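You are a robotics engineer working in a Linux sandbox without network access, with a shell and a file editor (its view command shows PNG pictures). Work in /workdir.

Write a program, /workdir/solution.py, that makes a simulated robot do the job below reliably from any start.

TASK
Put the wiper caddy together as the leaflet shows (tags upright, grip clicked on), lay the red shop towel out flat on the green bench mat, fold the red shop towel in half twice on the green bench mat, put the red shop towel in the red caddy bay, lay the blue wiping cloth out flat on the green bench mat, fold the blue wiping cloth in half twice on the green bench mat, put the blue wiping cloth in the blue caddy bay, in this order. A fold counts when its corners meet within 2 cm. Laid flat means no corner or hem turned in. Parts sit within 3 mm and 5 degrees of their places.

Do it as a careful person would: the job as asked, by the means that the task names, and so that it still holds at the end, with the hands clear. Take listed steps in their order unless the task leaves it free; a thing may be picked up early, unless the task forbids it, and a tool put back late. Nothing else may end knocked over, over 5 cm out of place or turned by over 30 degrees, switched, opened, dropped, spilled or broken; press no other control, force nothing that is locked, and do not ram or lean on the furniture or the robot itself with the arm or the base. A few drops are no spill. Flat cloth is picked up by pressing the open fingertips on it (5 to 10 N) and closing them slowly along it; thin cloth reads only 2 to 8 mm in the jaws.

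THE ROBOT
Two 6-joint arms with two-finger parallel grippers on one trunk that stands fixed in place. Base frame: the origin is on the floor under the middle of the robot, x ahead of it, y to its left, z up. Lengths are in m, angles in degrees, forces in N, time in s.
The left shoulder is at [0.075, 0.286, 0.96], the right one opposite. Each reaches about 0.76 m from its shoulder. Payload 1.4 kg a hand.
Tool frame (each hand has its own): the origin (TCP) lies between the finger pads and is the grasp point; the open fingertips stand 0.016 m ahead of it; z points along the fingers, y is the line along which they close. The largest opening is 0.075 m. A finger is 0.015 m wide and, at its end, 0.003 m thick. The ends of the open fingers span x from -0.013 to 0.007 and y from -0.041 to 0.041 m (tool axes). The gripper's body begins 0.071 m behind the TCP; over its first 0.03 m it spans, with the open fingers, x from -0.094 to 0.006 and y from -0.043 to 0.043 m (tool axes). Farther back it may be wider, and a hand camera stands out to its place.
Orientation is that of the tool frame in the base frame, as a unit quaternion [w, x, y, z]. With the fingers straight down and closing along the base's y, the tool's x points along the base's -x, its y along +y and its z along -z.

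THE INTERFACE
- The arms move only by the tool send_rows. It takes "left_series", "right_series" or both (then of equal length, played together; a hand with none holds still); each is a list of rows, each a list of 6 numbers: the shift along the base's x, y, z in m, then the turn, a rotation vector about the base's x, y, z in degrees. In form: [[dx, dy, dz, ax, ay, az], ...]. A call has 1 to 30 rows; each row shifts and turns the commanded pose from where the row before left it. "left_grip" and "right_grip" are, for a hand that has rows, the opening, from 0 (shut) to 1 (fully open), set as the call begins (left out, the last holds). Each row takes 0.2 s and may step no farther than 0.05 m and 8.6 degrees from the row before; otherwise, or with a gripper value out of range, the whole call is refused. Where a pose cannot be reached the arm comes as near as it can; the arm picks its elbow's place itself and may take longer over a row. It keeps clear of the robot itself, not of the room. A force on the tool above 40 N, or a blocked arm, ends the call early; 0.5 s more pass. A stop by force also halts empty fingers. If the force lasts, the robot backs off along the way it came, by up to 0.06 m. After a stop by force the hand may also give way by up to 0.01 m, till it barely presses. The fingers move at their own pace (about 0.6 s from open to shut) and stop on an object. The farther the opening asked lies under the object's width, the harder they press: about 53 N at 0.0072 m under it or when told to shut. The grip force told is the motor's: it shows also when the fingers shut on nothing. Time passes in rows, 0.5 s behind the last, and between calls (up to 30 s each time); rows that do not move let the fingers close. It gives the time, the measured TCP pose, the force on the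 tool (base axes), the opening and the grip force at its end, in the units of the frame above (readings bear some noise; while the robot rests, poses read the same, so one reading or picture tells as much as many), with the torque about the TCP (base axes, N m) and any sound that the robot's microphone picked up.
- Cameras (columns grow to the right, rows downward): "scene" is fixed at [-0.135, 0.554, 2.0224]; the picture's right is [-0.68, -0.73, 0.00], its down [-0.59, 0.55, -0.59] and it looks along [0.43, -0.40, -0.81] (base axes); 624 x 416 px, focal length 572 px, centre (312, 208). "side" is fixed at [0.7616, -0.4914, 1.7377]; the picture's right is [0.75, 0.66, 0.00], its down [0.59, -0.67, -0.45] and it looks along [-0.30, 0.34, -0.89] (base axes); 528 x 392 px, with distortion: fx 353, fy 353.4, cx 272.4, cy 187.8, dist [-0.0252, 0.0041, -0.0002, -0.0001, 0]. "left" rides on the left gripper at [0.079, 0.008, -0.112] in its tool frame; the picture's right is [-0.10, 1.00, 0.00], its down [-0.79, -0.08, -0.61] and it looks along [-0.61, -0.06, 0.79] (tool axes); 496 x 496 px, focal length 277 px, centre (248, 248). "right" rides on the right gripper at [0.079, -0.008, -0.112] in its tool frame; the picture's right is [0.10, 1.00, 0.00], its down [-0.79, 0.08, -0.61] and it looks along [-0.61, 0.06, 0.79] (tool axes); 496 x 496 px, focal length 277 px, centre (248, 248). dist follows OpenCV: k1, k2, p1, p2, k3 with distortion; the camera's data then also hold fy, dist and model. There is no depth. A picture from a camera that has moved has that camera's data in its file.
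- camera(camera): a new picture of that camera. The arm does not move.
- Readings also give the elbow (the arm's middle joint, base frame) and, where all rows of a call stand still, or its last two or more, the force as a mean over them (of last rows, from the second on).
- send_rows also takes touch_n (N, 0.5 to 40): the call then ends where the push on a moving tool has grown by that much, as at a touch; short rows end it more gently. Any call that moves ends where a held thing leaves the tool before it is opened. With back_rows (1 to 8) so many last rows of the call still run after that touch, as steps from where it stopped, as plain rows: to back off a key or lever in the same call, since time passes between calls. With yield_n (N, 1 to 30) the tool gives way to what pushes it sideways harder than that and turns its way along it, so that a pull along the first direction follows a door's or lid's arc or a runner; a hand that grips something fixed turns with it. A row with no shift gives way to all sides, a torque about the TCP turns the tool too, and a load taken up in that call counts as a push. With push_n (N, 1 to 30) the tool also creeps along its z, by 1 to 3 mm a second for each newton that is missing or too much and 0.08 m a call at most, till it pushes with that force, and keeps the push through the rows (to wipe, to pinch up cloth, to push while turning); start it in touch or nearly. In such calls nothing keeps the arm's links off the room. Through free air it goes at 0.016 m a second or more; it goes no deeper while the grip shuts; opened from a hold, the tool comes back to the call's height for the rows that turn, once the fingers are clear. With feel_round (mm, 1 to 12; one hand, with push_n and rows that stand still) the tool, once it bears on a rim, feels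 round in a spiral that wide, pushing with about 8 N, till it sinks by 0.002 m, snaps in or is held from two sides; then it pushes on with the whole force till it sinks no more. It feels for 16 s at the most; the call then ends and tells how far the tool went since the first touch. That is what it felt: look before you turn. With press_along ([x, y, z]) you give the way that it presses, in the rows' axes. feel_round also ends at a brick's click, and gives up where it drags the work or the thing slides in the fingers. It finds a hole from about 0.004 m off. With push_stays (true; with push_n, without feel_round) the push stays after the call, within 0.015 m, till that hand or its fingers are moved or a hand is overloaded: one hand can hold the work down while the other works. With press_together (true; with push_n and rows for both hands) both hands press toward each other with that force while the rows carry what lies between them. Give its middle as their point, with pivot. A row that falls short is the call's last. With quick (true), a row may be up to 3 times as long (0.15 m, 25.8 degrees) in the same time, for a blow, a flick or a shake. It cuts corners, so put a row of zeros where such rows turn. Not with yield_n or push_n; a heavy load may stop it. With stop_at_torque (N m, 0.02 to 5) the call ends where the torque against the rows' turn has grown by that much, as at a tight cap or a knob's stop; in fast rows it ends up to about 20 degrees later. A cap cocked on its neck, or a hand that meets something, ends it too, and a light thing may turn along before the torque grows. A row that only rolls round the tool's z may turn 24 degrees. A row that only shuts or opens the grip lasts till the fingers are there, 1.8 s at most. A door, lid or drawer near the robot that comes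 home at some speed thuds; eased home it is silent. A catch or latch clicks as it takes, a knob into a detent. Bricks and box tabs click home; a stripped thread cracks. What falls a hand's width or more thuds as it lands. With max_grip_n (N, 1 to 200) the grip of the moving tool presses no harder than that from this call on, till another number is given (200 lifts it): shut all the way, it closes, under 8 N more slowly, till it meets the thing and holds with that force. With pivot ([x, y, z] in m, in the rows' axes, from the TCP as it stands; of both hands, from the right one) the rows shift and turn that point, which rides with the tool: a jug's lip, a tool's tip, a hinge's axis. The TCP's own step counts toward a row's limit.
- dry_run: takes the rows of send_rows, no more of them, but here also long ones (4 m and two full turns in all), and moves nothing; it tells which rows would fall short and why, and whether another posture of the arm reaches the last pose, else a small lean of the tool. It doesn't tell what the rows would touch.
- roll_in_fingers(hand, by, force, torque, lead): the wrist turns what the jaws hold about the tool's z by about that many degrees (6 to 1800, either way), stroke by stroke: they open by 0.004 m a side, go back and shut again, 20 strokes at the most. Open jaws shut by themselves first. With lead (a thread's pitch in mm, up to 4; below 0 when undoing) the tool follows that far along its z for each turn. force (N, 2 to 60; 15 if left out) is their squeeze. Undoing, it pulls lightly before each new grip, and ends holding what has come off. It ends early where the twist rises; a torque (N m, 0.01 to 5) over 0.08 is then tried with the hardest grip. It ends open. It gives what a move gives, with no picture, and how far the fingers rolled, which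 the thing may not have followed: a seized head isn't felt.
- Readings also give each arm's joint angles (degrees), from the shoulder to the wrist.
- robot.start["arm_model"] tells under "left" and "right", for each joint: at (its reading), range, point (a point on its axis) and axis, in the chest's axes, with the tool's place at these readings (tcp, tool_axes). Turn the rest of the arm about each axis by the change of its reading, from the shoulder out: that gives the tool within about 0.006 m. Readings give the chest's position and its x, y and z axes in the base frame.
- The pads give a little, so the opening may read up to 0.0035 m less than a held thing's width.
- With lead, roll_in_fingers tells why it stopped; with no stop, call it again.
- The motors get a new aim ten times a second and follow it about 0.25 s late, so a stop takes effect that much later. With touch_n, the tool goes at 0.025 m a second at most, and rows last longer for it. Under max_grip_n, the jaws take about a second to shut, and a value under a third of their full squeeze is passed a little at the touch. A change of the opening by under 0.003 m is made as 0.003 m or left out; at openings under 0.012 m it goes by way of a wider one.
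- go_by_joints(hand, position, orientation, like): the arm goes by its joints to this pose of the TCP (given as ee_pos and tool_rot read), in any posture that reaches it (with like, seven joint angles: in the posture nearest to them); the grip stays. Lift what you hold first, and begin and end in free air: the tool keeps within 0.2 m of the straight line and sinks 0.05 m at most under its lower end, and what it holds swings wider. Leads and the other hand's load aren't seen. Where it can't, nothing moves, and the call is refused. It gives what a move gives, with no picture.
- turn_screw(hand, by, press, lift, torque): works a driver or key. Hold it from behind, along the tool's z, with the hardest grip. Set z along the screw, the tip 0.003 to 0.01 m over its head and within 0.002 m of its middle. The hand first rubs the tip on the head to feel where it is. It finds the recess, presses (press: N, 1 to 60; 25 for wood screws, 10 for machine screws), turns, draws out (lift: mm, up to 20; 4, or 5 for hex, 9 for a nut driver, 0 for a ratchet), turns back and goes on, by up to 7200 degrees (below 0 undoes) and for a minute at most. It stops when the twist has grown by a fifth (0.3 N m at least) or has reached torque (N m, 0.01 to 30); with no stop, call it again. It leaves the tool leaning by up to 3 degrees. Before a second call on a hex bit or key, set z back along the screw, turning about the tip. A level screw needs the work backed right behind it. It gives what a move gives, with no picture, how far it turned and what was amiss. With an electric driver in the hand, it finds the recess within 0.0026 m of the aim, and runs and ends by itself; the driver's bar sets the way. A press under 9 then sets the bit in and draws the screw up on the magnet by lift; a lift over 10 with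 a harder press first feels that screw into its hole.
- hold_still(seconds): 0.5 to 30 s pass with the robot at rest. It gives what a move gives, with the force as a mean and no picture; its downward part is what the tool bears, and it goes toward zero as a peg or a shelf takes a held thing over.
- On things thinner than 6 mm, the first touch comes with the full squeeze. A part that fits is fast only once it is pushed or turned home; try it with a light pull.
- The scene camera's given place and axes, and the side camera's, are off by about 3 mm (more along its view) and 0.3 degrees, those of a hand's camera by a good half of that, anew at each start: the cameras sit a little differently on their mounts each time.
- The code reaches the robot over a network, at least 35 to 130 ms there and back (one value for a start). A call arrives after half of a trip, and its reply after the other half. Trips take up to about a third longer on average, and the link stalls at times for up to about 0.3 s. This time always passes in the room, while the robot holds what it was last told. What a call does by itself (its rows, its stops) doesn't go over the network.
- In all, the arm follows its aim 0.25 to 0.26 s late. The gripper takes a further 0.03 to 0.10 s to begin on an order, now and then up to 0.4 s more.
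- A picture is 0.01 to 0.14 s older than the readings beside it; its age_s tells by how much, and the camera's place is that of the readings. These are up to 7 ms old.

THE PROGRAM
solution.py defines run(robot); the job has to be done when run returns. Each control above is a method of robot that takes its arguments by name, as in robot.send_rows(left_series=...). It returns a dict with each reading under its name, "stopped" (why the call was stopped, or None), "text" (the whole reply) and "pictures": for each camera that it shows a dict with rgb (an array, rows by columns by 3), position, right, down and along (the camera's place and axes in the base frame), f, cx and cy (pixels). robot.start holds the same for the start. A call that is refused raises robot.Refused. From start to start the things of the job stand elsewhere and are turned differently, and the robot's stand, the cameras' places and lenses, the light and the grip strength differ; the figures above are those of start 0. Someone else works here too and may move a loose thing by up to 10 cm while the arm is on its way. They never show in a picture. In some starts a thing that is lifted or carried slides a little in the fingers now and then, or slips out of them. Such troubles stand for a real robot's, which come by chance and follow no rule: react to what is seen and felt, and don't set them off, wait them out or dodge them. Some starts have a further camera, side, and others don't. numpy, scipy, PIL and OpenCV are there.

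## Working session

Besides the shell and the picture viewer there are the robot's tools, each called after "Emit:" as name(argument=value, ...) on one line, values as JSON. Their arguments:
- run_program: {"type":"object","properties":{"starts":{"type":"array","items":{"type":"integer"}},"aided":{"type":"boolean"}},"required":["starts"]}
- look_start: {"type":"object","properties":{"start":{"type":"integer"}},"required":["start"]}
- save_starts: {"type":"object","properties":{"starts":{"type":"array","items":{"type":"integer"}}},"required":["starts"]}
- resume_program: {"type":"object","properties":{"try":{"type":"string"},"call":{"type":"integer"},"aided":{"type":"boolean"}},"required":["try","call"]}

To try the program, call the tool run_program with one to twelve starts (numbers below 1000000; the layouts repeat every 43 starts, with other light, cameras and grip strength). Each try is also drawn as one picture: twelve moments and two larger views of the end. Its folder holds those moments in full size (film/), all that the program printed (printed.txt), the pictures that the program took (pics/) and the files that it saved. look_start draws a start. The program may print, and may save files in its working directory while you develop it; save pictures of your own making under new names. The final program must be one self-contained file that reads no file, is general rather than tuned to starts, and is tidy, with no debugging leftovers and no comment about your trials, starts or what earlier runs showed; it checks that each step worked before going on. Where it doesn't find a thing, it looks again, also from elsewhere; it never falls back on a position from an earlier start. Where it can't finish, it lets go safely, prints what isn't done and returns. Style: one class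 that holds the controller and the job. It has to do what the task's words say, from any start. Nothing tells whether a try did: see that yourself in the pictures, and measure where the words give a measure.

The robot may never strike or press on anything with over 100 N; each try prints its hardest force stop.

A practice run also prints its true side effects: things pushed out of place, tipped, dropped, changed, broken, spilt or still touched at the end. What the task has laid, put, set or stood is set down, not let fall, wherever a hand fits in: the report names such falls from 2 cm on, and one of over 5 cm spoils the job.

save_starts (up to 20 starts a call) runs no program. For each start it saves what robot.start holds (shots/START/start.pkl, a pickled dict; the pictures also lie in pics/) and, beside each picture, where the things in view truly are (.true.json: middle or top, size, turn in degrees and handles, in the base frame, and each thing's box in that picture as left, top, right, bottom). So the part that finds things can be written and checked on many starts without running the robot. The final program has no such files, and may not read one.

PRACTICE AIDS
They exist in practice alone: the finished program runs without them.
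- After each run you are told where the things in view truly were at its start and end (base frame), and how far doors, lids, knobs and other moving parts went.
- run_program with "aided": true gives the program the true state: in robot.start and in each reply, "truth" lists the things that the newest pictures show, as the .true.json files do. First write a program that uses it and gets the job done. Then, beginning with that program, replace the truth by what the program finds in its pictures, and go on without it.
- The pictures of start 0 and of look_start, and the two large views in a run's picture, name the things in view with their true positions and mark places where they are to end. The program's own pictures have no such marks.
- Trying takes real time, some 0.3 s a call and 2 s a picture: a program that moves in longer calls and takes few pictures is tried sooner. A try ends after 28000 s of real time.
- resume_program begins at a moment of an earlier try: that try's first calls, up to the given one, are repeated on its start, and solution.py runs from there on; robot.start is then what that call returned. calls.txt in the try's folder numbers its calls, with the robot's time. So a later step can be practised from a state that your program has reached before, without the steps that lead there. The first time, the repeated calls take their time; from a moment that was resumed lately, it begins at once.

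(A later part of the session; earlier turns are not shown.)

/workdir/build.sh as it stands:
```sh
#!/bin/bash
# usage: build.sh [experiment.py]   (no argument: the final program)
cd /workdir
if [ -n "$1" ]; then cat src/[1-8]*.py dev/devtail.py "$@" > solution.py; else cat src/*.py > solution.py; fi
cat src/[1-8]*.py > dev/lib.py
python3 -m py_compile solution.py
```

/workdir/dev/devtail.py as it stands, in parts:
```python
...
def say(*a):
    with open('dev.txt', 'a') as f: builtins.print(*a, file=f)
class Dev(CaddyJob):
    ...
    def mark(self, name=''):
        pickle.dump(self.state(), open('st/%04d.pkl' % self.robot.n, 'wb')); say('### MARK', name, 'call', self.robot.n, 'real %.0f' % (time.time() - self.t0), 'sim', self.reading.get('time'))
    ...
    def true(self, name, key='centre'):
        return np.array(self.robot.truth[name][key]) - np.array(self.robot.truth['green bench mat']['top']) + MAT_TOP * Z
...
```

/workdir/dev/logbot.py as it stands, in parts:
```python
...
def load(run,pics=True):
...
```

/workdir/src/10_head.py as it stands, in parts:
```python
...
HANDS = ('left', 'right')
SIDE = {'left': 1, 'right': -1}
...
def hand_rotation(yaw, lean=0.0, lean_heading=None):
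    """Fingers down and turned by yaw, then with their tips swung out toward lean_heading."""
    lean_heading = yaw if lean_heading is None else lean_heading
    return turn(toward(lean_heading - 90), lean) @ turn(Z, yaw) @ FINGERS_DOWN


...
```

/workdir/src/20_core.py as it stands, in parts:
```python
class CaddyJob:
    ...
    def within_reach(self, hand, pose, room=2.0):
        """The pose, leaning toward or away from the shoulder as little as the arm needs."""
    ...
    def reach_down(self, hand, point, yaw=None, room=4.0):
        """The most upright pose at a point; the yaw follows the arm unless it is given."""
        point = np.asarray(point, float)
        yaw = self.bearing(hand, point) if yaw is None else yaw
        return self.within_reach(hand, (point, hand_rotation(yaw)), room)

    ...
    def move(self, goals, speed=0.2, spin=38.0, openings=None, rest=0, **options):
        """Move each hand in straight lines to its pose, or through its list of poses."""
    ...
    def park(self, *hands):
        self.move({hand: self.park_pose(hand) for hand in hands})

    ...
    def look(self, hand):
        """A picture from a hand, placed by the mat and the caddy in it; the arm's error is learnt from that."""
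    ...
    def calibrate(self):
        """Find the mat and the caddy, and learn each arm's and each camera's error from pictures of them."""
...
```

```bash
cd /workdir && cat dev/devtail.py && cat dev/logbot.py && cat exp/e2.py && cat tools/mont.py
```

```text
# ======================= development harness (not part of the final program)
import sys, pickle, time, os, traceback, builtins
sys.path.insert(0, '/workdir/dev')
from logbot import Log
np.set_printoptions(precision=4, suppress=True, linewidth=200)
cv2.setNumThreads(1)
def say(*a):
    with open('dev.txt', 'a') as f: builtins.print(*a, file=f)
class Dev(CaddyJob):
    def __init__(self, robot):
        super().__init__(Log(robot)); self.t0 = time.time(); os.makedirs('st', exist_ok=True)
    def state(self): return {k: v for k, v in self.__dict__.items() if k not in ('robot', 'reading', 't0')}
    def mark(self, name=''):
        pickle.dump(self.state(), open('st/%04d.pkl' % self.robot.n, 'wb')); say('### MARK', name, 'call', self.robot.n, 'real %.0f' % (time.time() - self.t0), 'sim', self.reading.get('time'))
    def restore(self, run, call):
        self.__dict__.update(pickle.load(open('/workdir/runs/%s/st/%04d.pkl' % (run, call), 'rb'))); self.robot.n = call
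    def send(self, paths, openings=None, **options):
        t = time.time(); goal = {h: p[-1] for h, p in paths.items()}; ok = super().send(paths, openings, **options); r = self.reading
        who = [f.name for f in traceback.extract_stack()[:-1] if f.name not in ('send', 'move', 'shift', 'set_fingers')][-1]
        say(self.robot.n, who, '%dr %.0fs t=%.0f' % (len(next(iter(paths.values()))), time.time() - t, r['time']), *['| %s %s e%s F%s op %.1f/%.0f' % (h[0], (self.pose(h)[0] * 1000).round(1).tolist(), ((self.read_pose(h)[0] - goal[h][0]) * 1000).round(1).tolist(), r[h + '_ft_force'], r[h + '_opening'] * 1000, r[h + '_grip_force']) for h in paths], options or '', '' if ok else 'STOP %s' % r['stopped'])
        extra = [l for l in r['text'].split('\n') if not l.startswith(('time', 'left_', 'right_', 'chest', 'left joints', 'right joints'))]
        if extra: say('    >>', extra)
        return ok
    def picture(self, name):
        view = super().picture(name); view['n'] = self.robot.n; self.keep(view); return view
    def keep(self, view):
        with open('views.pkl', 'ab') as f: pickle.dump(dict({k: v for k, v in view.items() if not (isinstance(v, np.ndarray) and v.size > 1000)}, bench=self.bench, caddy=self.caddy, truth=dict(self.robot.truth), hands={h: (self.pose(h), self.opening(h)) for h in HANDS}), f)
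    def look(self, hand):
        before = self.pose(hand); view = super().look(hand); self.keep(view)
        say(self.robot.n, 'look', hand, 'support', view['support'], 'innov', ((view['tool'][0] - before[0]) * 1000).round(1), np.degrees(to_rotvec(view['tool'][1] @ before[1].T)).round(2), '' if not self.caddy else 'caddy %s %.2f' % ((self.caddy[0][:2] * 1000).round(1), heading(self.caddy[1][:, 0])))
        return view
    def true(self, name, key='centre'):
        return np.array(self.robot.truth[name][key]) - np.array(self.robot.truth['green bench mat']['top']) + MAT_TOP * Z
NAME = {'red': 'red shop towel', 'blue': 'blue wiping cloth'}
import pickle,time,numpy as np,cv2,os
class Log:
    """dev wrapper: records every call"""
    def __init__(s,robot):
        s._r=robot; s.start=robot.start; s.Refused=robot.Refused; s.n=0; s.f=open('log.pkl','wb'); s.t0=time.time()
        os.makedirs('im',exist_ok=True)
        s.truth={}
        s._rec('start',{},robot.start,0)
    def _rec(s,name,kw,r,dt):
        d=dict(r); P={}
        for c,p in (r.get('pictures') or {}).items():
            p=dict(p); fn='im/%04d_%s.png'%(s.n,c); cv2.imwrite(fn,p.pop('rgb')[...,::-1],[cv2.IMWRITE_PNG_COMPRESSION,1]); p['file']=fn; P[c]=p
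        d['pictures']=P
        for t in r.get('truth') or []: s.truth[t['name']]=t
        pickle.dump((s.n,name,kw,d,dt),s.f); s.f.flush()
    def __getattr__(s,name):
        fn=getattr(s._r,name)
        def call(**kw):
            t=time.time(); s.n+=1
            r=fn(**kw); s._rec(name,kw,r,time.time()-t); return r
        return call
def load(run,pics=True):
    out=[]
    with open(run+'/log.pkl','rb') as f:
        while True:
            try: e=pickle.load(f)
            except Exception: break
            if pics:
                for p in e[3]['pictures'].values(): p['rgb']=cv2.imread(run+'/'+p['file'])[...,::-1].copy()
            out.append(e)
    return out
def pinch(j,G,w=0.035,z=0.002):
    P={h:j.tips_at(h,at_height(p,z),yaw) for h,(p,yaw) in G.items()}
    j.move({h:[shifted(P[h],0.09*Z),shifted(P[h],0.02*Z)] for h in P},openings={h:w for h in P})
    j.move({h:shifted(P[h],-0.007*Z) for h in P},speed=0.06)
    for h in P: j.picture(h)
    j.set_fingers({h:0 for h in P})
    j.shift(P,0.04*Z,speed=0.1)
    for h in P: j.picture(h)
def top(j,h='left',y=0.05):
    j.move({h:j.view_pose(h,[0,y,0],0.45,0)}); j.look(h); C=j.true(j.nm,'own_corners'); say(j.robot.n,'TOP',C.tolist(),j.robot.truth[j.nm]['lies_open']); return C
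def run(robot):
    j=Dev(robot); j.calibrate(); j.set_fingers({'left':0.075}); j.mark('cal')
    s=int(os.getcwd().split('start')[-1]); col='red' if s in(1,19) else 'blue'; j.nm=NAME[col]
    c=j.true(j.nm); C=j.true(j.nm,'own_corners'); h='left'; k=np.argmax(length(C-c)); d=unit(at_height(c-C[k],0))
    p=C[k]+0.02*d
    yaw=heading(d)
    if j.tips_at(h,p,yaw) is None: yaw=j.bearing(h,p)
    pinch(j,{h:(p,yaw)},z=0)
    j.move({h:[j.reach_down(h,at_height(c,0.42)),j.reach_down(h,[0,0.05,0.46])]})
    j.move({'right':j.within_reach('right',(np.array([-0.05,-0.2,0.30]),hand_rotation(70,75)))}); j.look('right'); say(k,j.tips(h),j.true(j.nm,'own_corners').tolist())
    j.park('right')
    j.move({h:[j.reach_down(h,[0.03,-0.12,0.40]),j.reach_down(h,[-0.08,0.26,0.03])]},speed=0.15)
    j.set_fingers({h:0.05}); j.shift([h],0.1*Z); C=top(j); j.mark('laid')
    for rep in range(2):
        i=max(range(4),key=lambda i:abs(C[i][1]-C[(i+1)%4][1])-0.3*(C[i][0]+C[(i+1)%4][0])); a,b=sorted([i,(i+1)%4],key=lambda i:-C[i][1]); c=j.true(j.nm)
        G={}
        for h,k in zip(HANDS,(a,b)):
            d=unit(at_height(c-C[k],0)); G[h]=(C[k]+0.02*d,j.bearing(h,C[k])+np.clip(wrap(heading(d)-j.bearing(h,C[k]),180),-50,50))
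        say('pair',a,b,G)
        pinch(j,G)
        def both(x,z,w,lean=0): return {h:j.tips_pose(h,np.array([x,SIDE[h]*w/2,z]),hand_rotation(-SIDE[h]*35,lean)) for h in HANDS}
        j.move(both(0,0.33,0.18))
        for w in (0.20,0.22,0.24):
            j.move(both(0,0.33,w),rest=2); j.picture('side'); say(w,j.true(j.nm,'own_corners').tolist())
        j.picture('scene')
        j.move(both(0.15,0.30,0.22))
        W=[both(0.12,0.24,0.22),both(-0.13,0.012,0.22)]
        j.move({h:[w[h] for w in W] for h in HANDS},speed=0.15)
        j.set_fingers({h:0.04 for h in HANDS}); j.shift(HANDS,0.08*Z); j.park('right'); C=top(j,y=0); j.mark('flat')
import sys,cv2,numpy as np
def montage(ims,cols,scale=1):
    h=max(i.shape[0] for i in ims); w=max(i.shape[1] for i in ims)
    rows=(len(ims)+cols-1)//cols
    M=np.zeros((rows*h,cols*w,3),np.uint8)
    for k,i in enumerate(ims):
        if i.ndim==2: i=cv2.cvtColor(i,cv2.COLOR_GRAY2BGR)
        r,c=divmod(k,cols); M[r*h:r*h+i.shape[0],c*w:c*w+i.shape[1]]=i
    if scale!=1: M=cv2.resize(M,None,fx=scale,fy=scale,interpolation=cv2.INTER_AREA if scale<1 else cv2.INTER_CUBIC)
    return M
if __name__=='__main__':
    out,cols,scale=sys.argv[1],int(sys.argv[2]),float(sys.argv[3])
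    ims=[]
    for f in sys.argv[4:]:
        i=cv2.imread(f)
        if scale!=1: i=cv2.resize(i,None,fx=scale,fy=scale,interpolation=cv2.INTER_AREA if scale<1 else cv2.INTER_CUBIC)
        lab='/'.join([p for p in f.split('/') if p not in('pics','film','shots')][-2:])[:-4]
        cv2.putText(i,lab,(3,12),0,0.42,(0,0,0),3);cv2.putText(i,lab,(3,12),0,0.42,(0,255,255),1); ims.append(i)
    cv2.imwrite(out,montage(ims,cols))
```

```bash
cd /workdir && ls runs runs/006_start0 runs/006_start0/im && cut -c1-260 runs/006_start0/dev.txt | tail -n +28 | head -70
```

```text
runs:
003_start0
004_start0
004_start1
004_start2
004_start8
005_start1
005_start2
006_start0
006_start1
006_start19
006_start25

runs/006_start0:
calls.txt
dev.txt
film
film.png
im
log.pkl
pics
printed.txt
solution.py
st
views.pkl

runs/006_start0/im:
0000_left.png
0000_right.png
0000_scene.png
0000_side.png
0002_scene.png
0003_side.png
0005_left.png
0007_left.png
0009_left.png
0011_left.png
0014_right.png
0016_right.png
0018_right.png
0020_right.png
0022_right.png
0023_right.png
0025_scene.png
0026_side.png
0030_left.png
0033_left.png
0036_right.png
0042_left.png
0045_left.png
0046_right.png
0049_left.png
0050_right.png
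0053_side.png
0055_side.png
0057_side.png
0058_scene.png
0065_left.png
0068_left.png
0069_right.png
0072_left.png
0073_right.png
0076_side.png
0078_side.png
0080_side.png
0081_scene.png
0088_left.png
32 pinch 2r 8s t=40 | l [196.5, 440.2, 43.5] e[-0.4, 0.8, -2.9] F[-5.7, -1.3, -0.1] op 1.5/52  
34 run 21r 34s t=45 | l [1.5, 49.0, 458.2] e[1.5, -1.0, -1.9] F[-1.7, 1.1, -3.4] op 1.5/53  
35 run 17r 31s t=49 | r [-49.7, -201.5, 298.8] e[0.2, -1.1, -1.1] F[1.5, -1.4, 0.9] op 75.0/0  
36 look right support 0 innov [ 0.1 -1.5 -1.3] [-0.03 -0.02 -0.01] caddy [  39.9 -304.9] 0.01
3 [0.0114 0.0426 0.4479] [[0.07200000000000001, 0.032, 0.17300000000000004], [-0.05499999999999999, 0.047, 0.10999999999999999], [0.04799999999999999, 0.033, 0.255], [0.007000000000000006, 0.068, 0.377]]
37 park 17r 12s t=53 | r [-167.4, -434.3, 250.4] e[0.9, 0.8, 0.3] F[0.8, -0.5, 0.7] op 75.0/0  
38 run 26r 20s t=59 | l [-78.8, 257.2, 32.5] e[1.3, -2.3, 2.5] F[1.1, -0.7, 2.3] op 1.3/53  
39 run 1r 4s t=60 | l [-80.1, 258.3, 31.2] e[-0.0, -1.2, 1.1] F[-0.1, -0.7, -0.4] op 50.2/0  
40 run 3r 3s t=62 | l [-83.0, 258.5, 130.0] e[-3.1, -1.1, -0.1] F[1.4, -0.9, -1.1] op 50.2/0  
41 top 7r 2s t=64 | l [-80.0, 101.5, 313.1] e[-1.8, 0.7, 0.2] F[-1.1, 0.5, -1.8] op 50.2/0  
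42 look left support 225 innov [0.7 0.4 0.5] [0.11 0.06 0.03] caddy [  40.1 -305.1] 0.06
42 TOP [[0.014000000000000012, 0.005, 0.006000000000000004], [-0.034999999999999976, -0.033, 0.003000000000000001], [0.006000000000000005, 0.105, 0.005000000000000003], [-0.09199999999999997, 0.203, 0.002]] 0.38
### MARK laid call 42 real 178 sim 63.7
pair 3 0 {'left': (array([-0.0866,  0.1838,  0.002 ]), np.float64(-69.92309838308347)), 'right': (array([0.0016, 0.0207, 0.006 ]), np.float64(88.60666827791871))}
43 pinch 19r 5s t=68 | l [-87.1, 182.3, 109.4] e[0.0, -0.4, 72.3] F[-0.4, -0.2, 0.7] op 35.2/0 | r [-5.7, -0.6, 116.0] e[-7.7, -21.4, 78.0] F[3.7, 2.4, -1.1] op 35.0/0  STOP None
    >> ['right hand out of reach, approached as far as the arm can: row 17 (row 17: the arm would meet the other arm; short by 0.024 m and 6.0 degrees)']
44 pinch 9r 6s t=70 | l [-85.9, 184.2, 23.4] e[1.1, 1.2, 12.5] F[0.1, -1.2, 8.0] op 35.2/0 | r [-4.6, -1.1, 21.6] e[-6.3, -21.7, 10.7] F[0.2, -0.3, 0.1] op 35.0/0  
    >> ['the left forearm leant on something, up to 7 N']
47 pinch 1r 26s t=76 | l [-82.1, 184.9, 22.3] e[4.8, 1.7, 11.5] F[-0.8, -0.7, 8.9] op 2.2/12 | r [-5.0, -1.6, 18.6] e[-6.6, -22.2, 7.7] F[-0.5, 0.1, -0.3] op 0.0/41  
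48 pinch 2r 6s t=77 | l [-87.1, 186.7, 49.2] e[-0.4, 3.4, -1.9] F[0.5, 0.4, -0.5] op 2.2/12 | r [-6.6, -2.7, 53.8] e[-8.4, -23.3, 3.0] F[2.9, 2.6, 0.0] op 0.0/40  
51 run 8r 10s t=80 | l [-4.9, 94.8, 346.5] e[-0.3, 1.0, 1.5] F[1.9, -1.0, 1.7] op 2.2/13 | r [-14.0, -112.6, 346.6] e[-8.1, -18.7, 2.7] F[-0.4, -0.3, -2.2] op 0.0/40  
    >> ['the right forearm leant on something, up to 8 N']
52 run 3r 5s t=81 | l [-7.3, 100.2, 342.7] e[-1.5, -1.8, -2.2] F[0.3, -1.4, 0.0] op 2.2/12 | r [-14.0, -123.0, 347.8] e[-8.2, -19.0, 3.8] F[-0.1, 0.3, 0.1] op 0.0/41  
0.2 [[0.03700000000000003, 0.055, 0.14600000000000002], [0.013000000000000012, 0.013, 0.10399999999999998], [-0.0050000000000000044, 0.111, 0.137], [-0.04099999999999998, 0.101, 0.23099999999999998]]
54 run 3r 5s t=82 | l [-6.0, 111.5, 346.4] e[-1.2, -1.0, 1.3] F[0.3, 0.3, 0.0] op 2.2/12 | r [-14.6, -133.0, 352.0] e[-9.2, -19.4, 7.6] F[0.5, -0.7, -0.6] op 0.0/42  
0.22 [[0.038000000000000034, 0.062, 0.15100000000000002], [0.0040000000000000036, 0.023, 0.10799999999999998], [-0.007000000000000006, 0.121, 0.14100000000000001], [-0.04099999999999998, 0.115, 0.235]]
56 run 3r 4s t=83 | l [-5.2, 122.1, 343.1] e[-0.4, -0.4, -2.0] F[1.2, -1.0, -0.8] op 2.2/12 | r [-14.8, -143.5, 347.3] e[-9.2, -19.9, 3.2] F[0.0, -0.1, 0.0] op 0.0/41  
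0.24 [[0.040000000000000036, 0.077, 0.14600000000000002], [0.016000000000000014, 0.036, 0.10299999999999998], [-0.007000000000000006, 0.133, 0.137], [-0.04099999999999998, 0.126, 0.23199999999999998]]
59 run 4r 6s t=85 | l [141.4, 114.2, 313.1] e[0.6, 0.7, 0.3] F[-3.2, 1.6, -2.7] op 2.2/12 | r [130.5, -134.4, 316.8] e[-10.0, -20.0, 5.2] F[-2.5, -0.8, -1.6] op 0.0/41  
60 run 15r 16s t=89 | l [-124.3, 109.6, 31.7] e[5.2, -1.0, 3.9] F[0.4, 1.3, 0.3] op 2.2/12 | r [-136.9, -130.8, 35.7] e[-6.8, -20.3, 7.8] F[0.7, -0.4, 0.1] op 0.0/40  
61 run 1r 5s t=90 | l [-127.1, 111.2, 29.6] e[2.4, 0.6, 1.7] F[1.3, 0.3, -0.8] op 40.3/0 | r [-137.4, -130.8, 35.0] e[-7.3, -20.3, 7.2] F[0.0, 1.5, -1.4] op 40.0/0  
62 run 2r 4s t=91 | l [-129.1, 112.2, 109.0] e[0.7, 1.9, 1.0] F[-0.4, 0.8, -0.2] op 40.3/0 | r [-140.2, -132.9, 113.1] e[-10.3, -22.3, 5.3] F[-1.5, 0.0, -0.7] op 40.0/0  
63 park 10r 3s t=93 | r [-179.7, -455.5, 254.9] e[-10.7, -20.0, 5.4] F[-1.5, 0.6, -1.5] op 40.0/0  
64 top 6r 2s t=95 | l [-72.2, 55.5, 314.7] e[1.4, -1.1, 1.7] F[-0.6, 0.0, -0.7] op 40.3/0  
65 look left support 269 innov [0.4 0.2 0.2] [0.04 0.02 0.08] caddy [  40.3 -305. ] 0.22
65 TOP [[0.07300000000000001, 0.058, 0.010000000000000007], [0.07300000000000001, -0.011, 0.008000000000000005], [0.04300000000000004, 0.123, 0.005000000000000003], [-0.07600000000000001, 0.143, 0.004000000000000002]] 0.32
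### MARK flat call 65 real 292 sim 95.1
pair 2 1 {'left': (array([0.0249, 0.1145, 0.005 ]), np.float64(25.057615418303005)), 'right': (array([0.0583, 0.0025, 0.008 ]), np.float64(-16.797773029375414))}
66 pinch 15r 5s t=99 | l [25.9, 112.4, 41.5] e[1.0, -2.0, 3.5] F[-0.2, -0.9, -0.5] op 35.2/0 | r [47.7, -17.4, 43.8] e[-8.4, -20.1, 6.1] F[2.8, 1.1, -0.8] op 35.0/0  
67 pinch 3r 5s t=100 | l [25.8, 112.0, 25.4] e[0.8, -2.7, 14.7] F[-1.3, 1.0, 5.2] op 35.2/0 | r [49.6, -16.6, 21.6] e[-6.1, -19.6, 10.9] F[0.8, 1.3, 0.8] op 35.0/0  
70 pinch 1r 7s t=102 | l [27.7, 111.4, 25.0] e[2.8, -2.9, 14.3] F[-2.9, 0.9, 5.6] op 2.2/53 | r [50.2, -16.4, 21.5] e[-5.5, -19.5, 10.8] F[-1.1, 0.1, 0.3] op 0.0/41  
71 pinch 2r 4s t=103 | l [21.4, 113.6, 46.9] e[-3.6, -1.3, -4.1] F[0.3, 0.0, -0.7] op 2.2/53 | r [46.3, -18.5, 52.3] e[-9.6, -21.4, 1.6] F[0.2, 0.1, -0.2] op 0.0/40  
74 run 9r 10s t=105 | l [-4.7, 96.3, 345.7] e[-0.0, 2.4, 0.8] F[1.2, -0.5, 0.7] op 2.0/53 | r [-13.7, -113.5, 345.2] e[-7.8, -19.5, 1.3] F[-2.2, -0.9, -1.6] op 0.0/40  
75 run 3r 4s t=107 | l [-6.2, 101.8, 341.4] e[-0.3, 0.1, -3.6] F[0.4, -0.8, 0.3] op 2.0/52 | r [-13.2, -124.2, 346.7] e[-7.4, -20.2, 2.7] F[0.3, 1.1, -0.5] op 0.0/40  
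0.2 [[0.0050000000000000044, 0.074, 0.345], [0.02100000000000002, 0.103, 0.14800000000000002], [0.039000000000000035, 0.117, 0.01400000000000001], [-0.006000000000000005, 0.167, 0.10299999999999998]]
77 run 3r 3s t=108 | l [-6.4, 111.8, 346.7] e[-1.6, -0.8, 1.6] F[-1.0, -0.4, -0.2] op 2.0/53 | r [-15.3, -133.4, 348.5] e[-9.8, -19.8, 4.1] F[-0.2, 1.0, -0.4] op 0.0/41  
0.22 [[0.0050000000000000044, 0.084, 0.3500000000000001], [0.015000000000000013, 0.1, 0.15400000000000003], [0.03200000000000003, 0.112, 0.018000000000000016], [-0.009000000000000008, 0.163, 0.10499999999999998]]
79 run 3r 3s t=109 | l [-5.1, 122.4, 341.2] e[-0.3, -0.1, -3.9] F[0.3, -0.4, 0.2] op 2.2/53 | r [-14.1, -144.3, 346.4] e[-8.6, -20.7, 2.3] F[-0.7, -0.1, -1.1] op 0.0/41  
0.24 [[0.0050000000000000044, 0.095, 0.34299999999999997], [0.014000000000000012, 0.113, 0.14700000000000002], [0.03500000000000003, 0.127, 0.01300000000000001], [-0.01200000000000001, 0.184, 0.09999999999999998]]
82 run 4r 4s t=111 | l [141.4, 114.4, 314.3] e[0.5, 0.9, 1.4] F[-2.0, 0.7, -0.5] op 2.2/53 | r [131.5, -137.3, 317.4] e[-9.1, -23.0, 5.8] F[-3.2, -0.5, -0.9] op 0.0/42  
83 run 15r 12s t=114 | l [-125.8, 107.3, 32.0] e[3.6, -3.6, 4.4] F[0.2, -0.3, 2.4] op 2.2/53 | r [-137.7, -131.5, 36.1] e[-7.7, -20.9, 8.3] F[1.3, 1.3, -1.6] op 0.0/42  
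84 run 1r 4s t=116 | l [-127.0, 108.5, 31.2] e[2.4, -2.4, 3.5] F[0.0, -0.1, 0.6] op 40.0/0 | r [-139.2, -132.0, 35.1] e[-9.2, -21.4, 7.3] F[-0.3, 0.3, 0.8] op 40.0/0  
85 run 2r 3s t=117 | l [-130.3, 110.2, 108.2] e[-0.7, -0.4, 0.3] F[-0.3, -0.5, -0.9] op 40.0/0 | r [-138.4, -132.1, 110.1] e[-8.5, -21.5, 2.2] F[-1.6, -0.2, -0.6] op 40.0/0  
86 park 10r 3s t=119 | r [-179.0, -456.0, 252.6] e[-9.9, -20.6, 3.2] F[1.0, -0.9, 0.6] op 40.0/0  
87 top 6r 2s t=121 | l [-74.4, 55.4, 311.8] e[-0.3, -0.9, -1.1] F[-1.9, 1.9, -1.7] op 40.0/0  
88 look left support 241 innov [0.8 0.9 0.2] [ 0.01 -0.1   0.14] caddy [  39.6 -304.6] 0.07
88 TOP [[-0.15499999999999997, 0.114, 0.009000000000000006], [0.01200000000000001, 0.078, 0.003000000000000001], [0.15099999999999997, 0.195, 0.0009999999999999992], [0.057999999999999996, 0.185, 0.0070000000000000045]] 0.33
### MARK flat call 88 real 372 sim 121.1
```

View /workdir/start0/pics/000_scene.png

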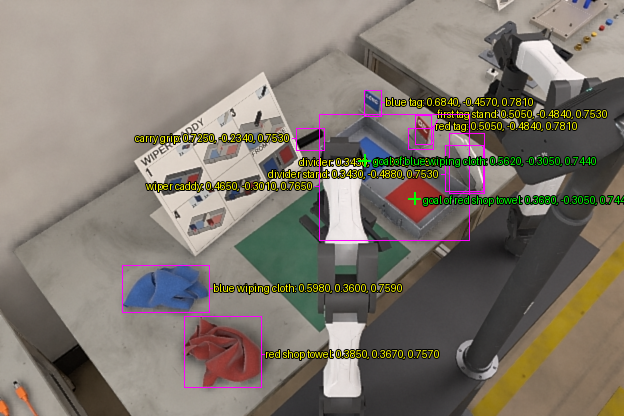

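```bash
cd /workdir && python3 tools/mont.py v/a.png 4 0.75 runs/006_start1/im/00{11_left,30_left,33_left,36_right,42_left,45_left,46_right,49_left,50_right,57_side,65_left,88_left}.png
```

```text
(no output)
```

View /workdir/v/a.png

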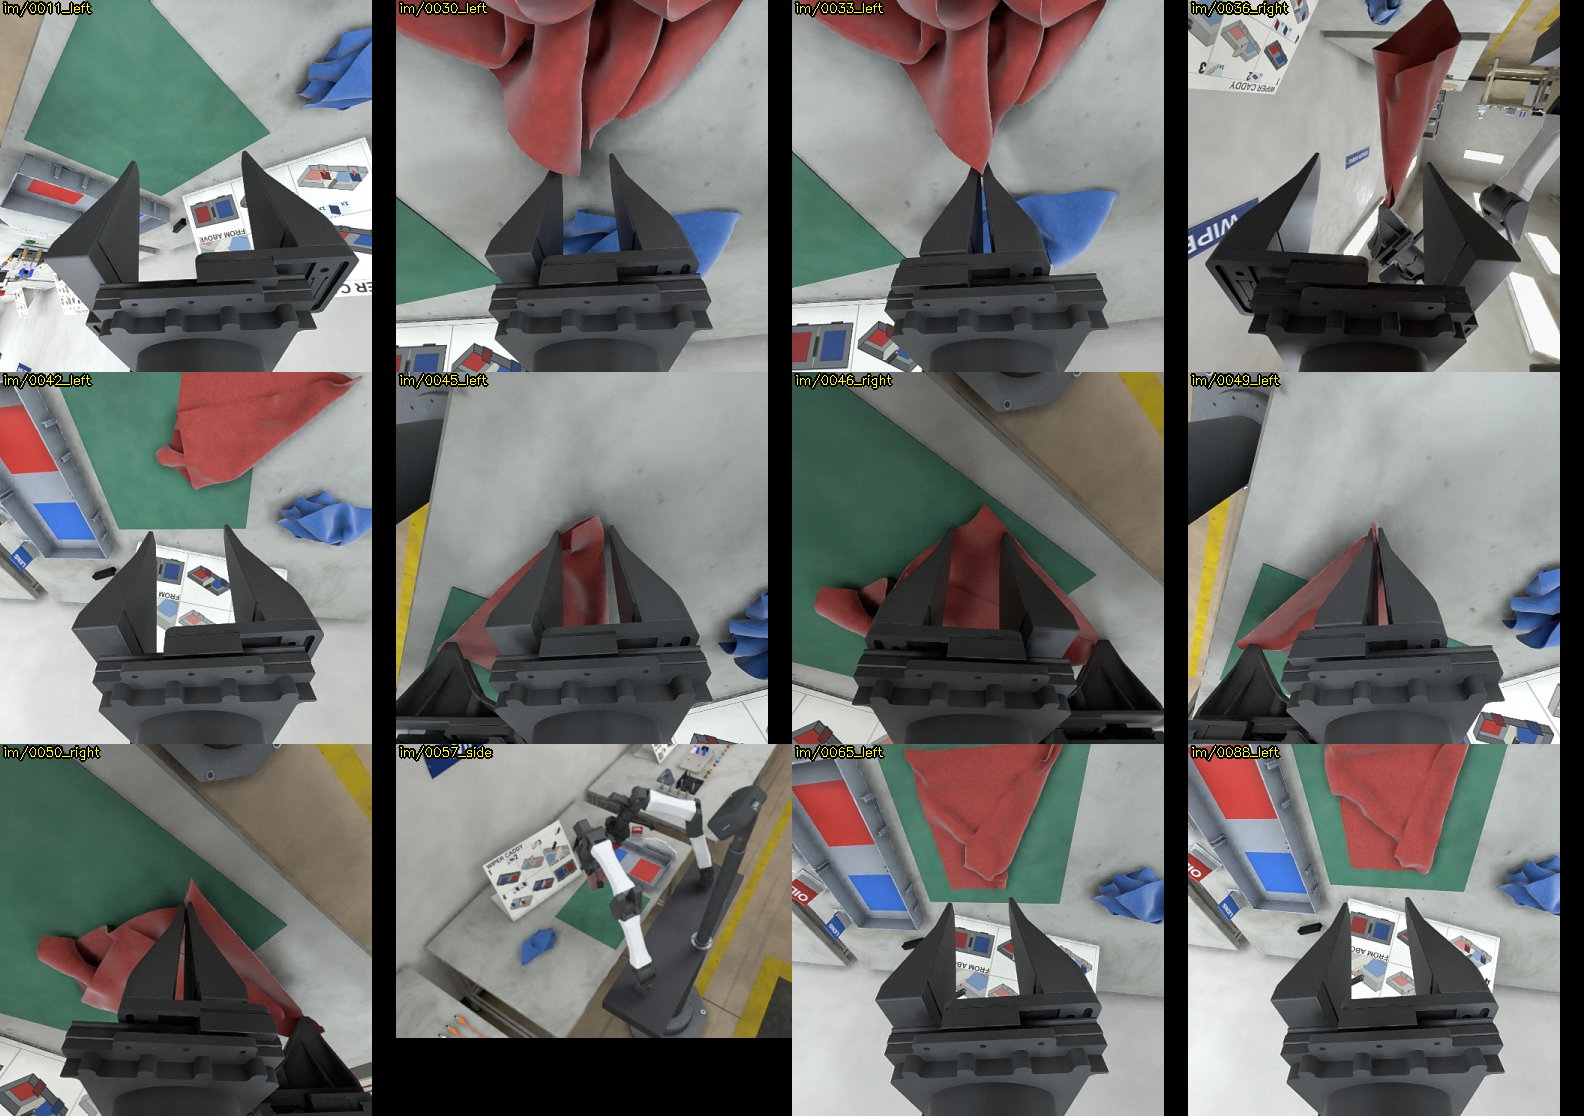

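```bash
cd /workdir && python3 - <<'E'
import json,glob,numpy as np
T=json.load(open(glob.glob('shots/0/pics/*scene.true.json')[0]))
T=T if isinstance(T,list) else T.get('things',T)
for t in T:
    if 'towel' in t['name'] or 'leaflet' in t['name'] or 'bay' in t['name']: print(t)
print([t['name'] for t in T])
import sys; sys.path.insert(0,'dev')
from logbot import load
L=load('runs/006_start1',False)
for t in L[-1][3]['truth']:
    if 'towel' in t['name']: print(t)
print(L[-1][3].keys())
for s in range(32):
    D={}
    for f in glob.glob('shots/%d/pics/*.true.json'%s):
        T=json.load(open(f)); T=T if isinstance(T,list) else T.get('things',T)
        for t in T: D[t['name']]=t
    m=np.array(D['green bench mat']['top'])
    l=[v for k,v in D.items() if 'leaflet' in k]
    g=D.get('carry grip')
    print(s,m[:2],[( (np.array(t.get('centre',t.get('top')))-m).round(3).tolist(),t.get('yaw',t.get('turn'))) for t in l], g and ((np.array(g['centre'])-m).round(3).tolist(),g.get('yaw',g.get('turn'))))
E
```

```text
{'name': 'red shop towel', 'centre': [0.385, 0.367, 0.757], 'corners': [[0.323, 0.296, 0.741], [0.484, 0.347, 0.751], [0.437, 0.429, 0.753], [0.285, 0.358, 0.749]], 'top_z': 0.798, 'own_corners': [[0.421, 0.393, 0.741], [0.484, 0.347, 0.751], [0.322, 0.344, 0.741], [0.343, 0.448, 0.748]], 'lies_open': 0.26, 'box': [184, 316, 261, 387]}
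{'name': 'red caddy bay', 'top': [0.368, -0.305, 0.744], 'size': [0.19, 0.182], 'yaw': -90.0}
{'name': 'blue caddy bay', 'top': [0.562, -0.305, 0.744], 'size': [0.19, 0.182], 'yaw': -90.0}
['divider', 'red tag', 'blue tag', 'carry grip', 'red shop towel', 'green bench mat', 'red caddy bay', 'blue wiping cloth', 'blue caddy bay', 'divider stand', 'first tag stand', 'wiper caddy']
{'name': 'red shop towel', 'centre': [0.407, 0.012, 0.748], 'corners': [[0.288, -0.119, 0.745], [0.537, -0.099, 0.743], [0.536, 0.08, 0.743], [0.274, 0.122, 0.754]], 'top_z': 0.768, 'own_corners': [[0.501, 0.01, 0.744], [0.278, 0.106, 0.765], [0.288, -0.119, 0.745], [0.537, -0.099, 0.743]], 'lies_open': 0.69}
dict_keys(['stopped', 'text', 'taken', 'truth', 'pictures'])
0 [0.425 0.   ] [] ([0.3, -0.234, 0.011], 82.0)
1 [0.425 0.   ] [] ([0.338, -0.277, 0.011], 112.0)
2 [0.425 0.   ] [] ([0.206, -0.025, 0.011], 78.0)
3 [0.425 0.   ] [] ([0.244, -0.062, 0.011], 90.0)
4 [ 0.425 -0.05 ] [] ([0.2, 0.025, 0.011], 124.0)
5 [0.425 0.   ] [] ([0.215, -0.113, 0.011], -71.0)
6 [0.425 0.   ] [] ([0.183, -0.112, 0.011], -93.0)
7 [0.425 0.   ] [] ([0.196, -0.136, 0.011], 57.0)
8 [ 0.375 -0.05 ] [] ([0.205, -0.108, 0.011], 60.0)
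9 [0.425 0.   ] [] ([0.185, -0.111, 0.012], 2.0)
10 [0.425 0.   ] [] ([0.183, -0.005, 0.012], -132.0)
11 [ 0.375 -0.15 ] [] ([0.183, 0.001, 0.012], 38.0)
12 [ 0.375 -0.05 ] [] ([0.19, -0.105, 0.012], 166.0)
13 [ 0.425 -0.05 ] [] ([0.195, -0.011, 0.011], 115.0)
14 [0.425 0.   ] [] ([0.195, -0.082, 0.011], -92.0)
15 [0.425 0.   ] [] ([0.203, -0.066, 0.011], -89.0)
16 [0.425 0.   ] [] ([0.207, -0.074, 0.011], -98.0)
17 [0.425 0.   ] [] ([0.22, -0.106, 0.011], -87.0)
18 [0.425 0.   ] [] ([0.223, -0.059, 0.011], -90.0)
19 [0.425 0.   ] [([0.328, 0.069, 0.131], -98.0)] ([0.298, -0.252, 0.011], 149.0)
20 [0.425 0.   ] [] ([0.203, -0.065, 0.011], -113.0)
21 [0.425 0.   ] [] ([0.242, -0.129, 0.011], 82.0)
22 [ 0.425 -0.05 ] [] ([0.158, -0.098, 0.013], 73.0)
23 [0.425 0.   ] [] ([0.188, -0.033, 0.012], -169.0)
24 [0.425 0.   ] [] ([0.198, -0.018, 0.011], 125.0)
25 [ 0.375 -0.15 ] [] ([0.308, -0.327, 0.011], -32.0)
26 [0.425 0.   ] [] ([0.24, -0.045, 0.011], 147.0)
27 [0.425 0.   ] [] ([0.252, -0.101, 0.011], -100.0)
28 [0.425 0.   ] [] ([0.221, -0.051, 0.011], 96.0)
29 [0.425 0.   ] [] ([0.198, -0.021, 0.012], 25.0)
30 [0.425 0.   ] [] ([0.221, -0.086, 0.011], -91.0)
31 [0.425 0.   ] [] ([0.242, -0.036, 0.011], -88.0)
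```

```bash
cd /workdir && grep -h -B1 "meet the other\|leant" runs/00[56]_*/dev.txt | cut -c1-250 | head -50; python3 tools/mont.py v/a.png 2 1.4 runs/006_start19/im/0036_right.png runs/006_start1/im/0088_left.png
```

```text
43 pinch 19r 5s t=68 | l [-87.1, 182.3, 109.4] e[0.0, -0.4, 72.3] F[-0.4, -0.2, 0.7] op 35.2/0 | r [-5.7, -0.6, 116.0] e[-7.7, -21.4, 78.0] F[3.7, 2.4, -1.1] op 35.0/0  STOP None
    >> ['right hand out of reach, approached as far as the arm can: row 17 (row 17: the arm would meet the other arm; short by 0.024 m and 6.0 degrees)']
44 pinch 9r 6s t=70 | l [-85.9, 184.2, 23.4] e[1.1, 1.2, 12.5] F[0.1, -1.2, 8.0] op 35.2/0 | r [-4.6, -1.1, 21.6] e[-6.3, -21.7, 10.7] F[0.2, -0.3, 0.1] op 35.0/0  
    >> ['the left forearm leant on something, up to 7 N']
--
51 run 8r 10s t=80 | l [-4.9, 94.8, 346.5] e[-0.3, 1.0, 1.5] F[1.9, -1.0, 1.7] op 2.2/13 | r [-14.0, -112.6, 346.6] e[-8.1, -18.7, 2.7] F[-0.4, -0.3, -2.2] op 0.0/40  
    >> ['the right forearm leant on something, up to 8 N']
--
66 pinch 12r 3s t=91 | l [-114.4, 100.3, 125.2] e[4.7, -5.4, 88.1] F[-1.8, 1.6, 0.2] op 34.8/0 | r [-132.0, -107.7, 114.1] e[-1.8, -10.2, 76.1] F[-1.7, -1.4, -0.7] op 35.1/0  STOP None
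    >> ['left hand out of reach, approached as far as the arm can: row 10 (row 10: the arm would meet the other arm; short by 0.017 m and 3.0 degrees)', 'right hand out of reach, approached as far as the arm can: row 10 (row 10: the arm would meet th
--
43 pinch 16r 3s t=69 | l [-66.4, 214.1, 128.9] e[0.6, -14.4, 92.1] F[0.1, 0.7, 0.8] op 34.6/0 | r [-145.2, 40.0, 126.4] e[-1.2, -60.3, 88.3] F[-0.2, -0.9, 0.9] op 34.9/0  STOP None
    >> ['left hand out of reach, approached as far as the arm can: row 13 (row 13: the arm would meet the other arm; short by 0.006 m and 1.0 degrees)', 'right hand out of reach, approached as far as the arm can: row 13 (row 13: the arm would meet th
--
66 pinch 16r 4s t=94 | l [-67.4, 211.1, 130.1] e[-1.2, -19.0, 93.4] F[-1.6, 0.7, -0.6] op 34.9/0 | r [-147.0, 38.6, 126.7] e[-3.0, -61.6, 88.7] F[-1.3, -2.1, -0.4] op 34.9/0  STOP None
    >> ['left hand out of reach, approached as far as the arm can: row 13 (row 13: the arm would meet the other arm; short by 0.007 m and 2.0 degrees)', 'right hand out of reach, approached as far as the arm can: row 13 (row 13: the arm would meet th
```

View /workdir/v/a.png

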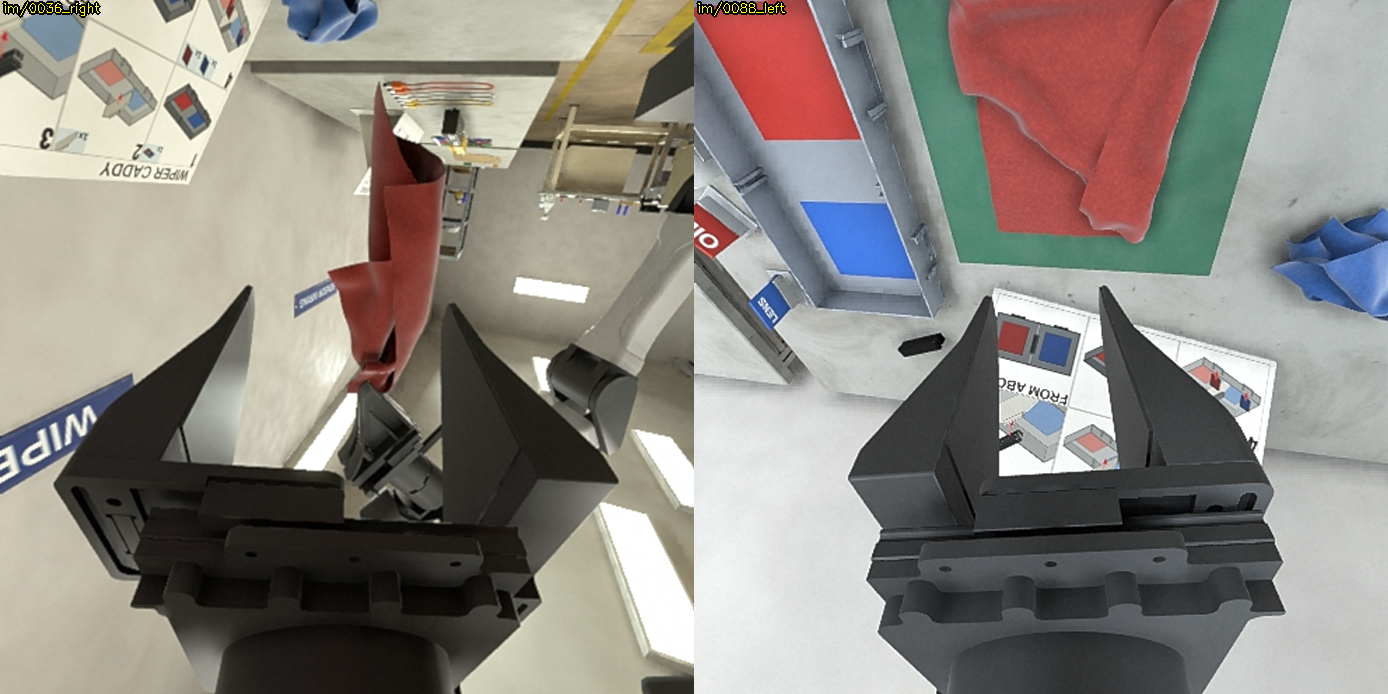

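```bash
cd /workdir && cat > exp/e3.py <<'E'
def run(robot):
    j=Dev(robot); j.calibrate(); j.mark('cal')
    j.move({'right':j.within_reach('right',(np.array([-0.12,-0.22,0.25]),hand_rotation(75,85))),'left':j.reach_down('left',[-0.02,0.17,0.16],-15)})
    for yaw,op in ((-15,0.075),(-105,0.075),(-105,0.0),(75,0.03)):
        j.move({'left':j.reach_down('left',[-0.02,0.17,0.16],yaw)},openings={'left':op},rest=3); j.look('right')
    j.move({'left':j.reach_down('left',[-0.05,0.33,0.03],0),'right':j.within_reach('right',(np.array([-0.14,-0.3,0.33]),hand_rotation(88,85)))}); j.look('right')
    j.park(*HANDS)
    j.move({h:j.reach_down(h,[-0.14,0.12*SIDE[h],0.36],-15*SIDE[h]) for h in HANDS},openings={h:0 for h in HANDS})
    for h in HANDS: j.look(h)
    r=j.robot.dry_run(left_series=[[0,-0.2,0,0,0,0]]); say(r)
E
./build.sh exp/e3.py
```

```text
(no output)
```

Emit:
run_program(starts=[0], aided=true)

```text
start 0: the program ran to its end; ended at 56 s after 42 calls; force stops 0; side effects: none; picture: runs/007_start0/film.png
truly, at the start (base frame, m): divider middle [0.343, -0.488, 0.788], turned -26.0 degrees; red tag middle [0.505, -0.484, 0.781], turned -14.0 degrees; blue tag middle [0.684, -0.457, 0.781], turned 1.0 degrees; carry grip middle [0.725, -0.234, 0.753], turned 82.0 degrees; red shop towel middle [0.385, 0.367, 0.757], its own corners [[0.421, 0.393, 0.741], [0.484, 0.347, 0.751], [0.322, 0.344, 0.741], [0.343, 0.448, 0.748]], 26% lying open; green bench mat top [0.425, 0.0, 0.742], turned -90.0 degrees; red caddy bay top [0.368, -0.305, 0.744], turned -90.0 degrees; blue wiping cloth middle [0.598, 0.36, 0.759], its own corners [[0.52, 0.364, 0.741], [0.518, 0.301, 0.741], [0.587, 0.279, 0.753], [0.63, 0.467, 0.741]], 23%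 lying open; blue caddy bay top [0.562, -0.305, 0.744], turned -90.0 degrees; divider stand middle [0.343, -0.488, 0.753], turned -26.0 degrees; first tag stand middle [0.505, -0.484, 0.753], turned -14.0 degrees; wiper caddy middle [0.465, -0.301, 0.765], turned -90.0 degrees
truly, at the end (base frame, m): divider middle [0.343, -0.488, 0.788], turned -26.0 degrees; red tag middle [0.505, -0.484, 0.781], turned -14.0 degrees; blue tag middle [0.684, -0.457, 0.781], turned 1.0 degrees; carry grip middle [0.725, -0.234, 0.753], turned 82.0 degrees; red shop towel middle [0.385, 0.367, 0.757], its own corners [[0.421, 0.393, 0.741], [0.484, 0.347, 0.751], [0.322, 0.344, 0.741], [0.343, 0.448, 0.748]], 26% lying open; green bench mat top [0.425, 0.0, 0.742], turned -90.0 degrees; red caddy bay top [0.368, -0.305, 0.744], turned -90.0 degrees; blue wiping cloth middle [0.598, 0.36, 0.759], its own corners [[0.52, 0.364, 0.741], [0.518, 0.301, 0.741], [0.587, 0.279, 0.753], [0.63, 0.467, 0.741]], 23% lying open; blue caddy bay top [0.562, -0.305, 0.744], turned -90.0 degrees; wiper caddy middle [0.465, -0.301, 0.765], turned -90.0 degrees; divider stand middle [0.343, -0.488, 0.753], turned -26.0 degrees; leaflet middle [0.744, 0.055, 0.873], turned -86.0 degrees; first tag stand middle [0.505, -0.484, 0.753], turned -14.0 degrees
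```

```bash
cd /workdir && tail -n 18 runs/007_start0/dev.txt | cut -c1-700; python3 tools/mont.py v/a.png 4 0.85 $(ls runs/007_start0/im/*.png | tail -n 7)
```

```text
28 run 4r 1s t=40 | l [-21.1, 170.1, 159.1] e[-1.1, 0.1, -0.7] F[-0.2, 0.5, 0.2] op 75.0/0  
29 look right support 113 innov [ 0.1 -0.7 -0.6] [ 0.24 -0.17 -0.22] caddy [  39.8 -305. ] -0.04
30 run 15r 3s t=43 | l [-19.9, 171.0, 158.0] e[0.1, 1.0, -2.0] F[1.3, -0.2, 0.0] op 75.0/0  
31 look right support 113 innov [ 0.1 -0.7 -0.9] [ 0.19 -0.01 -0.06] caddy [  39.8 -305. ] -0.04
32 run 4r 2s t=45 | l [-20.2, 171.5, 159.0] e[-0.2, 1.5, -1.0] F[-0.3, -0.5, -0.7] op 0.0/38  
33 look right support 113 innov [-0.1 -0.7 -0.8] [ 0.05 -0.14 -0.  ] caddy [  39.8 -305. ] -0.04
34 run 27r 5s t=52 | l [-20.2, 170.0, 158.4] e[-0.2, 0.1, -1.6] F[0.3, -0.8, 0.1] op 29.9/0  
35 look right support 113 innov [-0.1 -1.1 -0.9] [ 0.06 -0.11  0.01] caddy [  39.8 -305. ] -0.04
36 run 15r 1s t=53 | l [-21.5, 180.1, 152.5] e[31.2, -151.4, 126.1] F[0.9, -0.2, 0.6] op 29.9/0 | r [-122.5, -242.9, 255.5] e[15.1, 55.5, -75.8] F[0.5, -0.2, 0.9] op 75.0/0  STOP None
    >> ['right hand out of reach, approached as far as the arm can: row 3 (row 3: joint 6 at its end (1 is at the shoulder); short by 0.004 m and 8.0 degrees)']
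37 look right support 114 innov [ 0.9 -1.5  1.2] [ 0.07 -0.45 -0.17] caddy [  39.8 -305. ] -0.04
38 park 37r 1s t=54 | l [-23.2, 184.3, 152.2] e[150.1, -266.5, -96.2] F[1.2, -0.6, 0.2] op 29.9/0 | r [-122.3, -242.9, 257.8] e[42.9, 189.7, 2.3] F[0.7, -0.4, 0.9] op 75.0/0  STOP None
    >> ['right hand out of reach, approached as far as the arm can: row 2 (row 2: joint 6 at its end (1 is at the shoulder); short by 0.003 m and 8.0 degrees)']
39 run 48r 2s t=56 | l [-24.9, 184.4, 154.1] e[117.6, 69.9, -210.5] F[0.5, -0.4, 0.9] op 0.0/41 | r [-121.8, -241.6, 256.7] e[19.0, -119.4, -107.2] F[0.2, -0.6, -0.3] op 0.0/41  STOP None
    >> ['right hand out of reach, approached as far as the arm can: row 1 (row 1: joint 6 at its end (1 is at the shoulder); short by 0.001 m and 4.0 degrees)']
40 look left support 143 innov [ 0.9 -1.6 -0.9] [ 0.11 -0.04  0.08] caddy [  39.8 -305. ] -0.04
41 look right support 144 innov [ 0.  -0.5 -0.4] [ 0.12 -0.18  0.08] caddy [  39.8 -305. ] -0.04
{'stopped': None, 'text': 'every row is in reach', 'every row is in reach': '', 'truth': [{'name': 'divider', 'centre': [0.343, -0.488, 0.788], 'size': [0.192, 0.005, 0.084], 'yaw': -26.0, 'tilt': 0, 'foot_top_z': [0.746, 0.83]}, {'name': 'red tag', 'centre': [0.505, -0.484, 0.781], 'size': [0.06, 0.004, 0.07], 'yaw': -14.0, 'tilt': 0, 'foot_top_z': [0.746, 0.816]}, {'name': 'blue tag', 'centre': [0.684, -0.457, 0.781], 'size': [0.06, 0.004, 0.07], 'yaw': 1.0, 'tilt': 0, 'foot_top_z': [0.746, 0.816]}, {'name': 'carry grip', 'centre': [0.725, -0.234, 0.753], 'size': [0.09, 0.024, 0.026], 'yaw': 82.0, 'tilt': 0, 'foot_top_z': [0.74, 0.766]}, {'name': 'red shop towel', 'centre': [0.385, 0.367, 
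```

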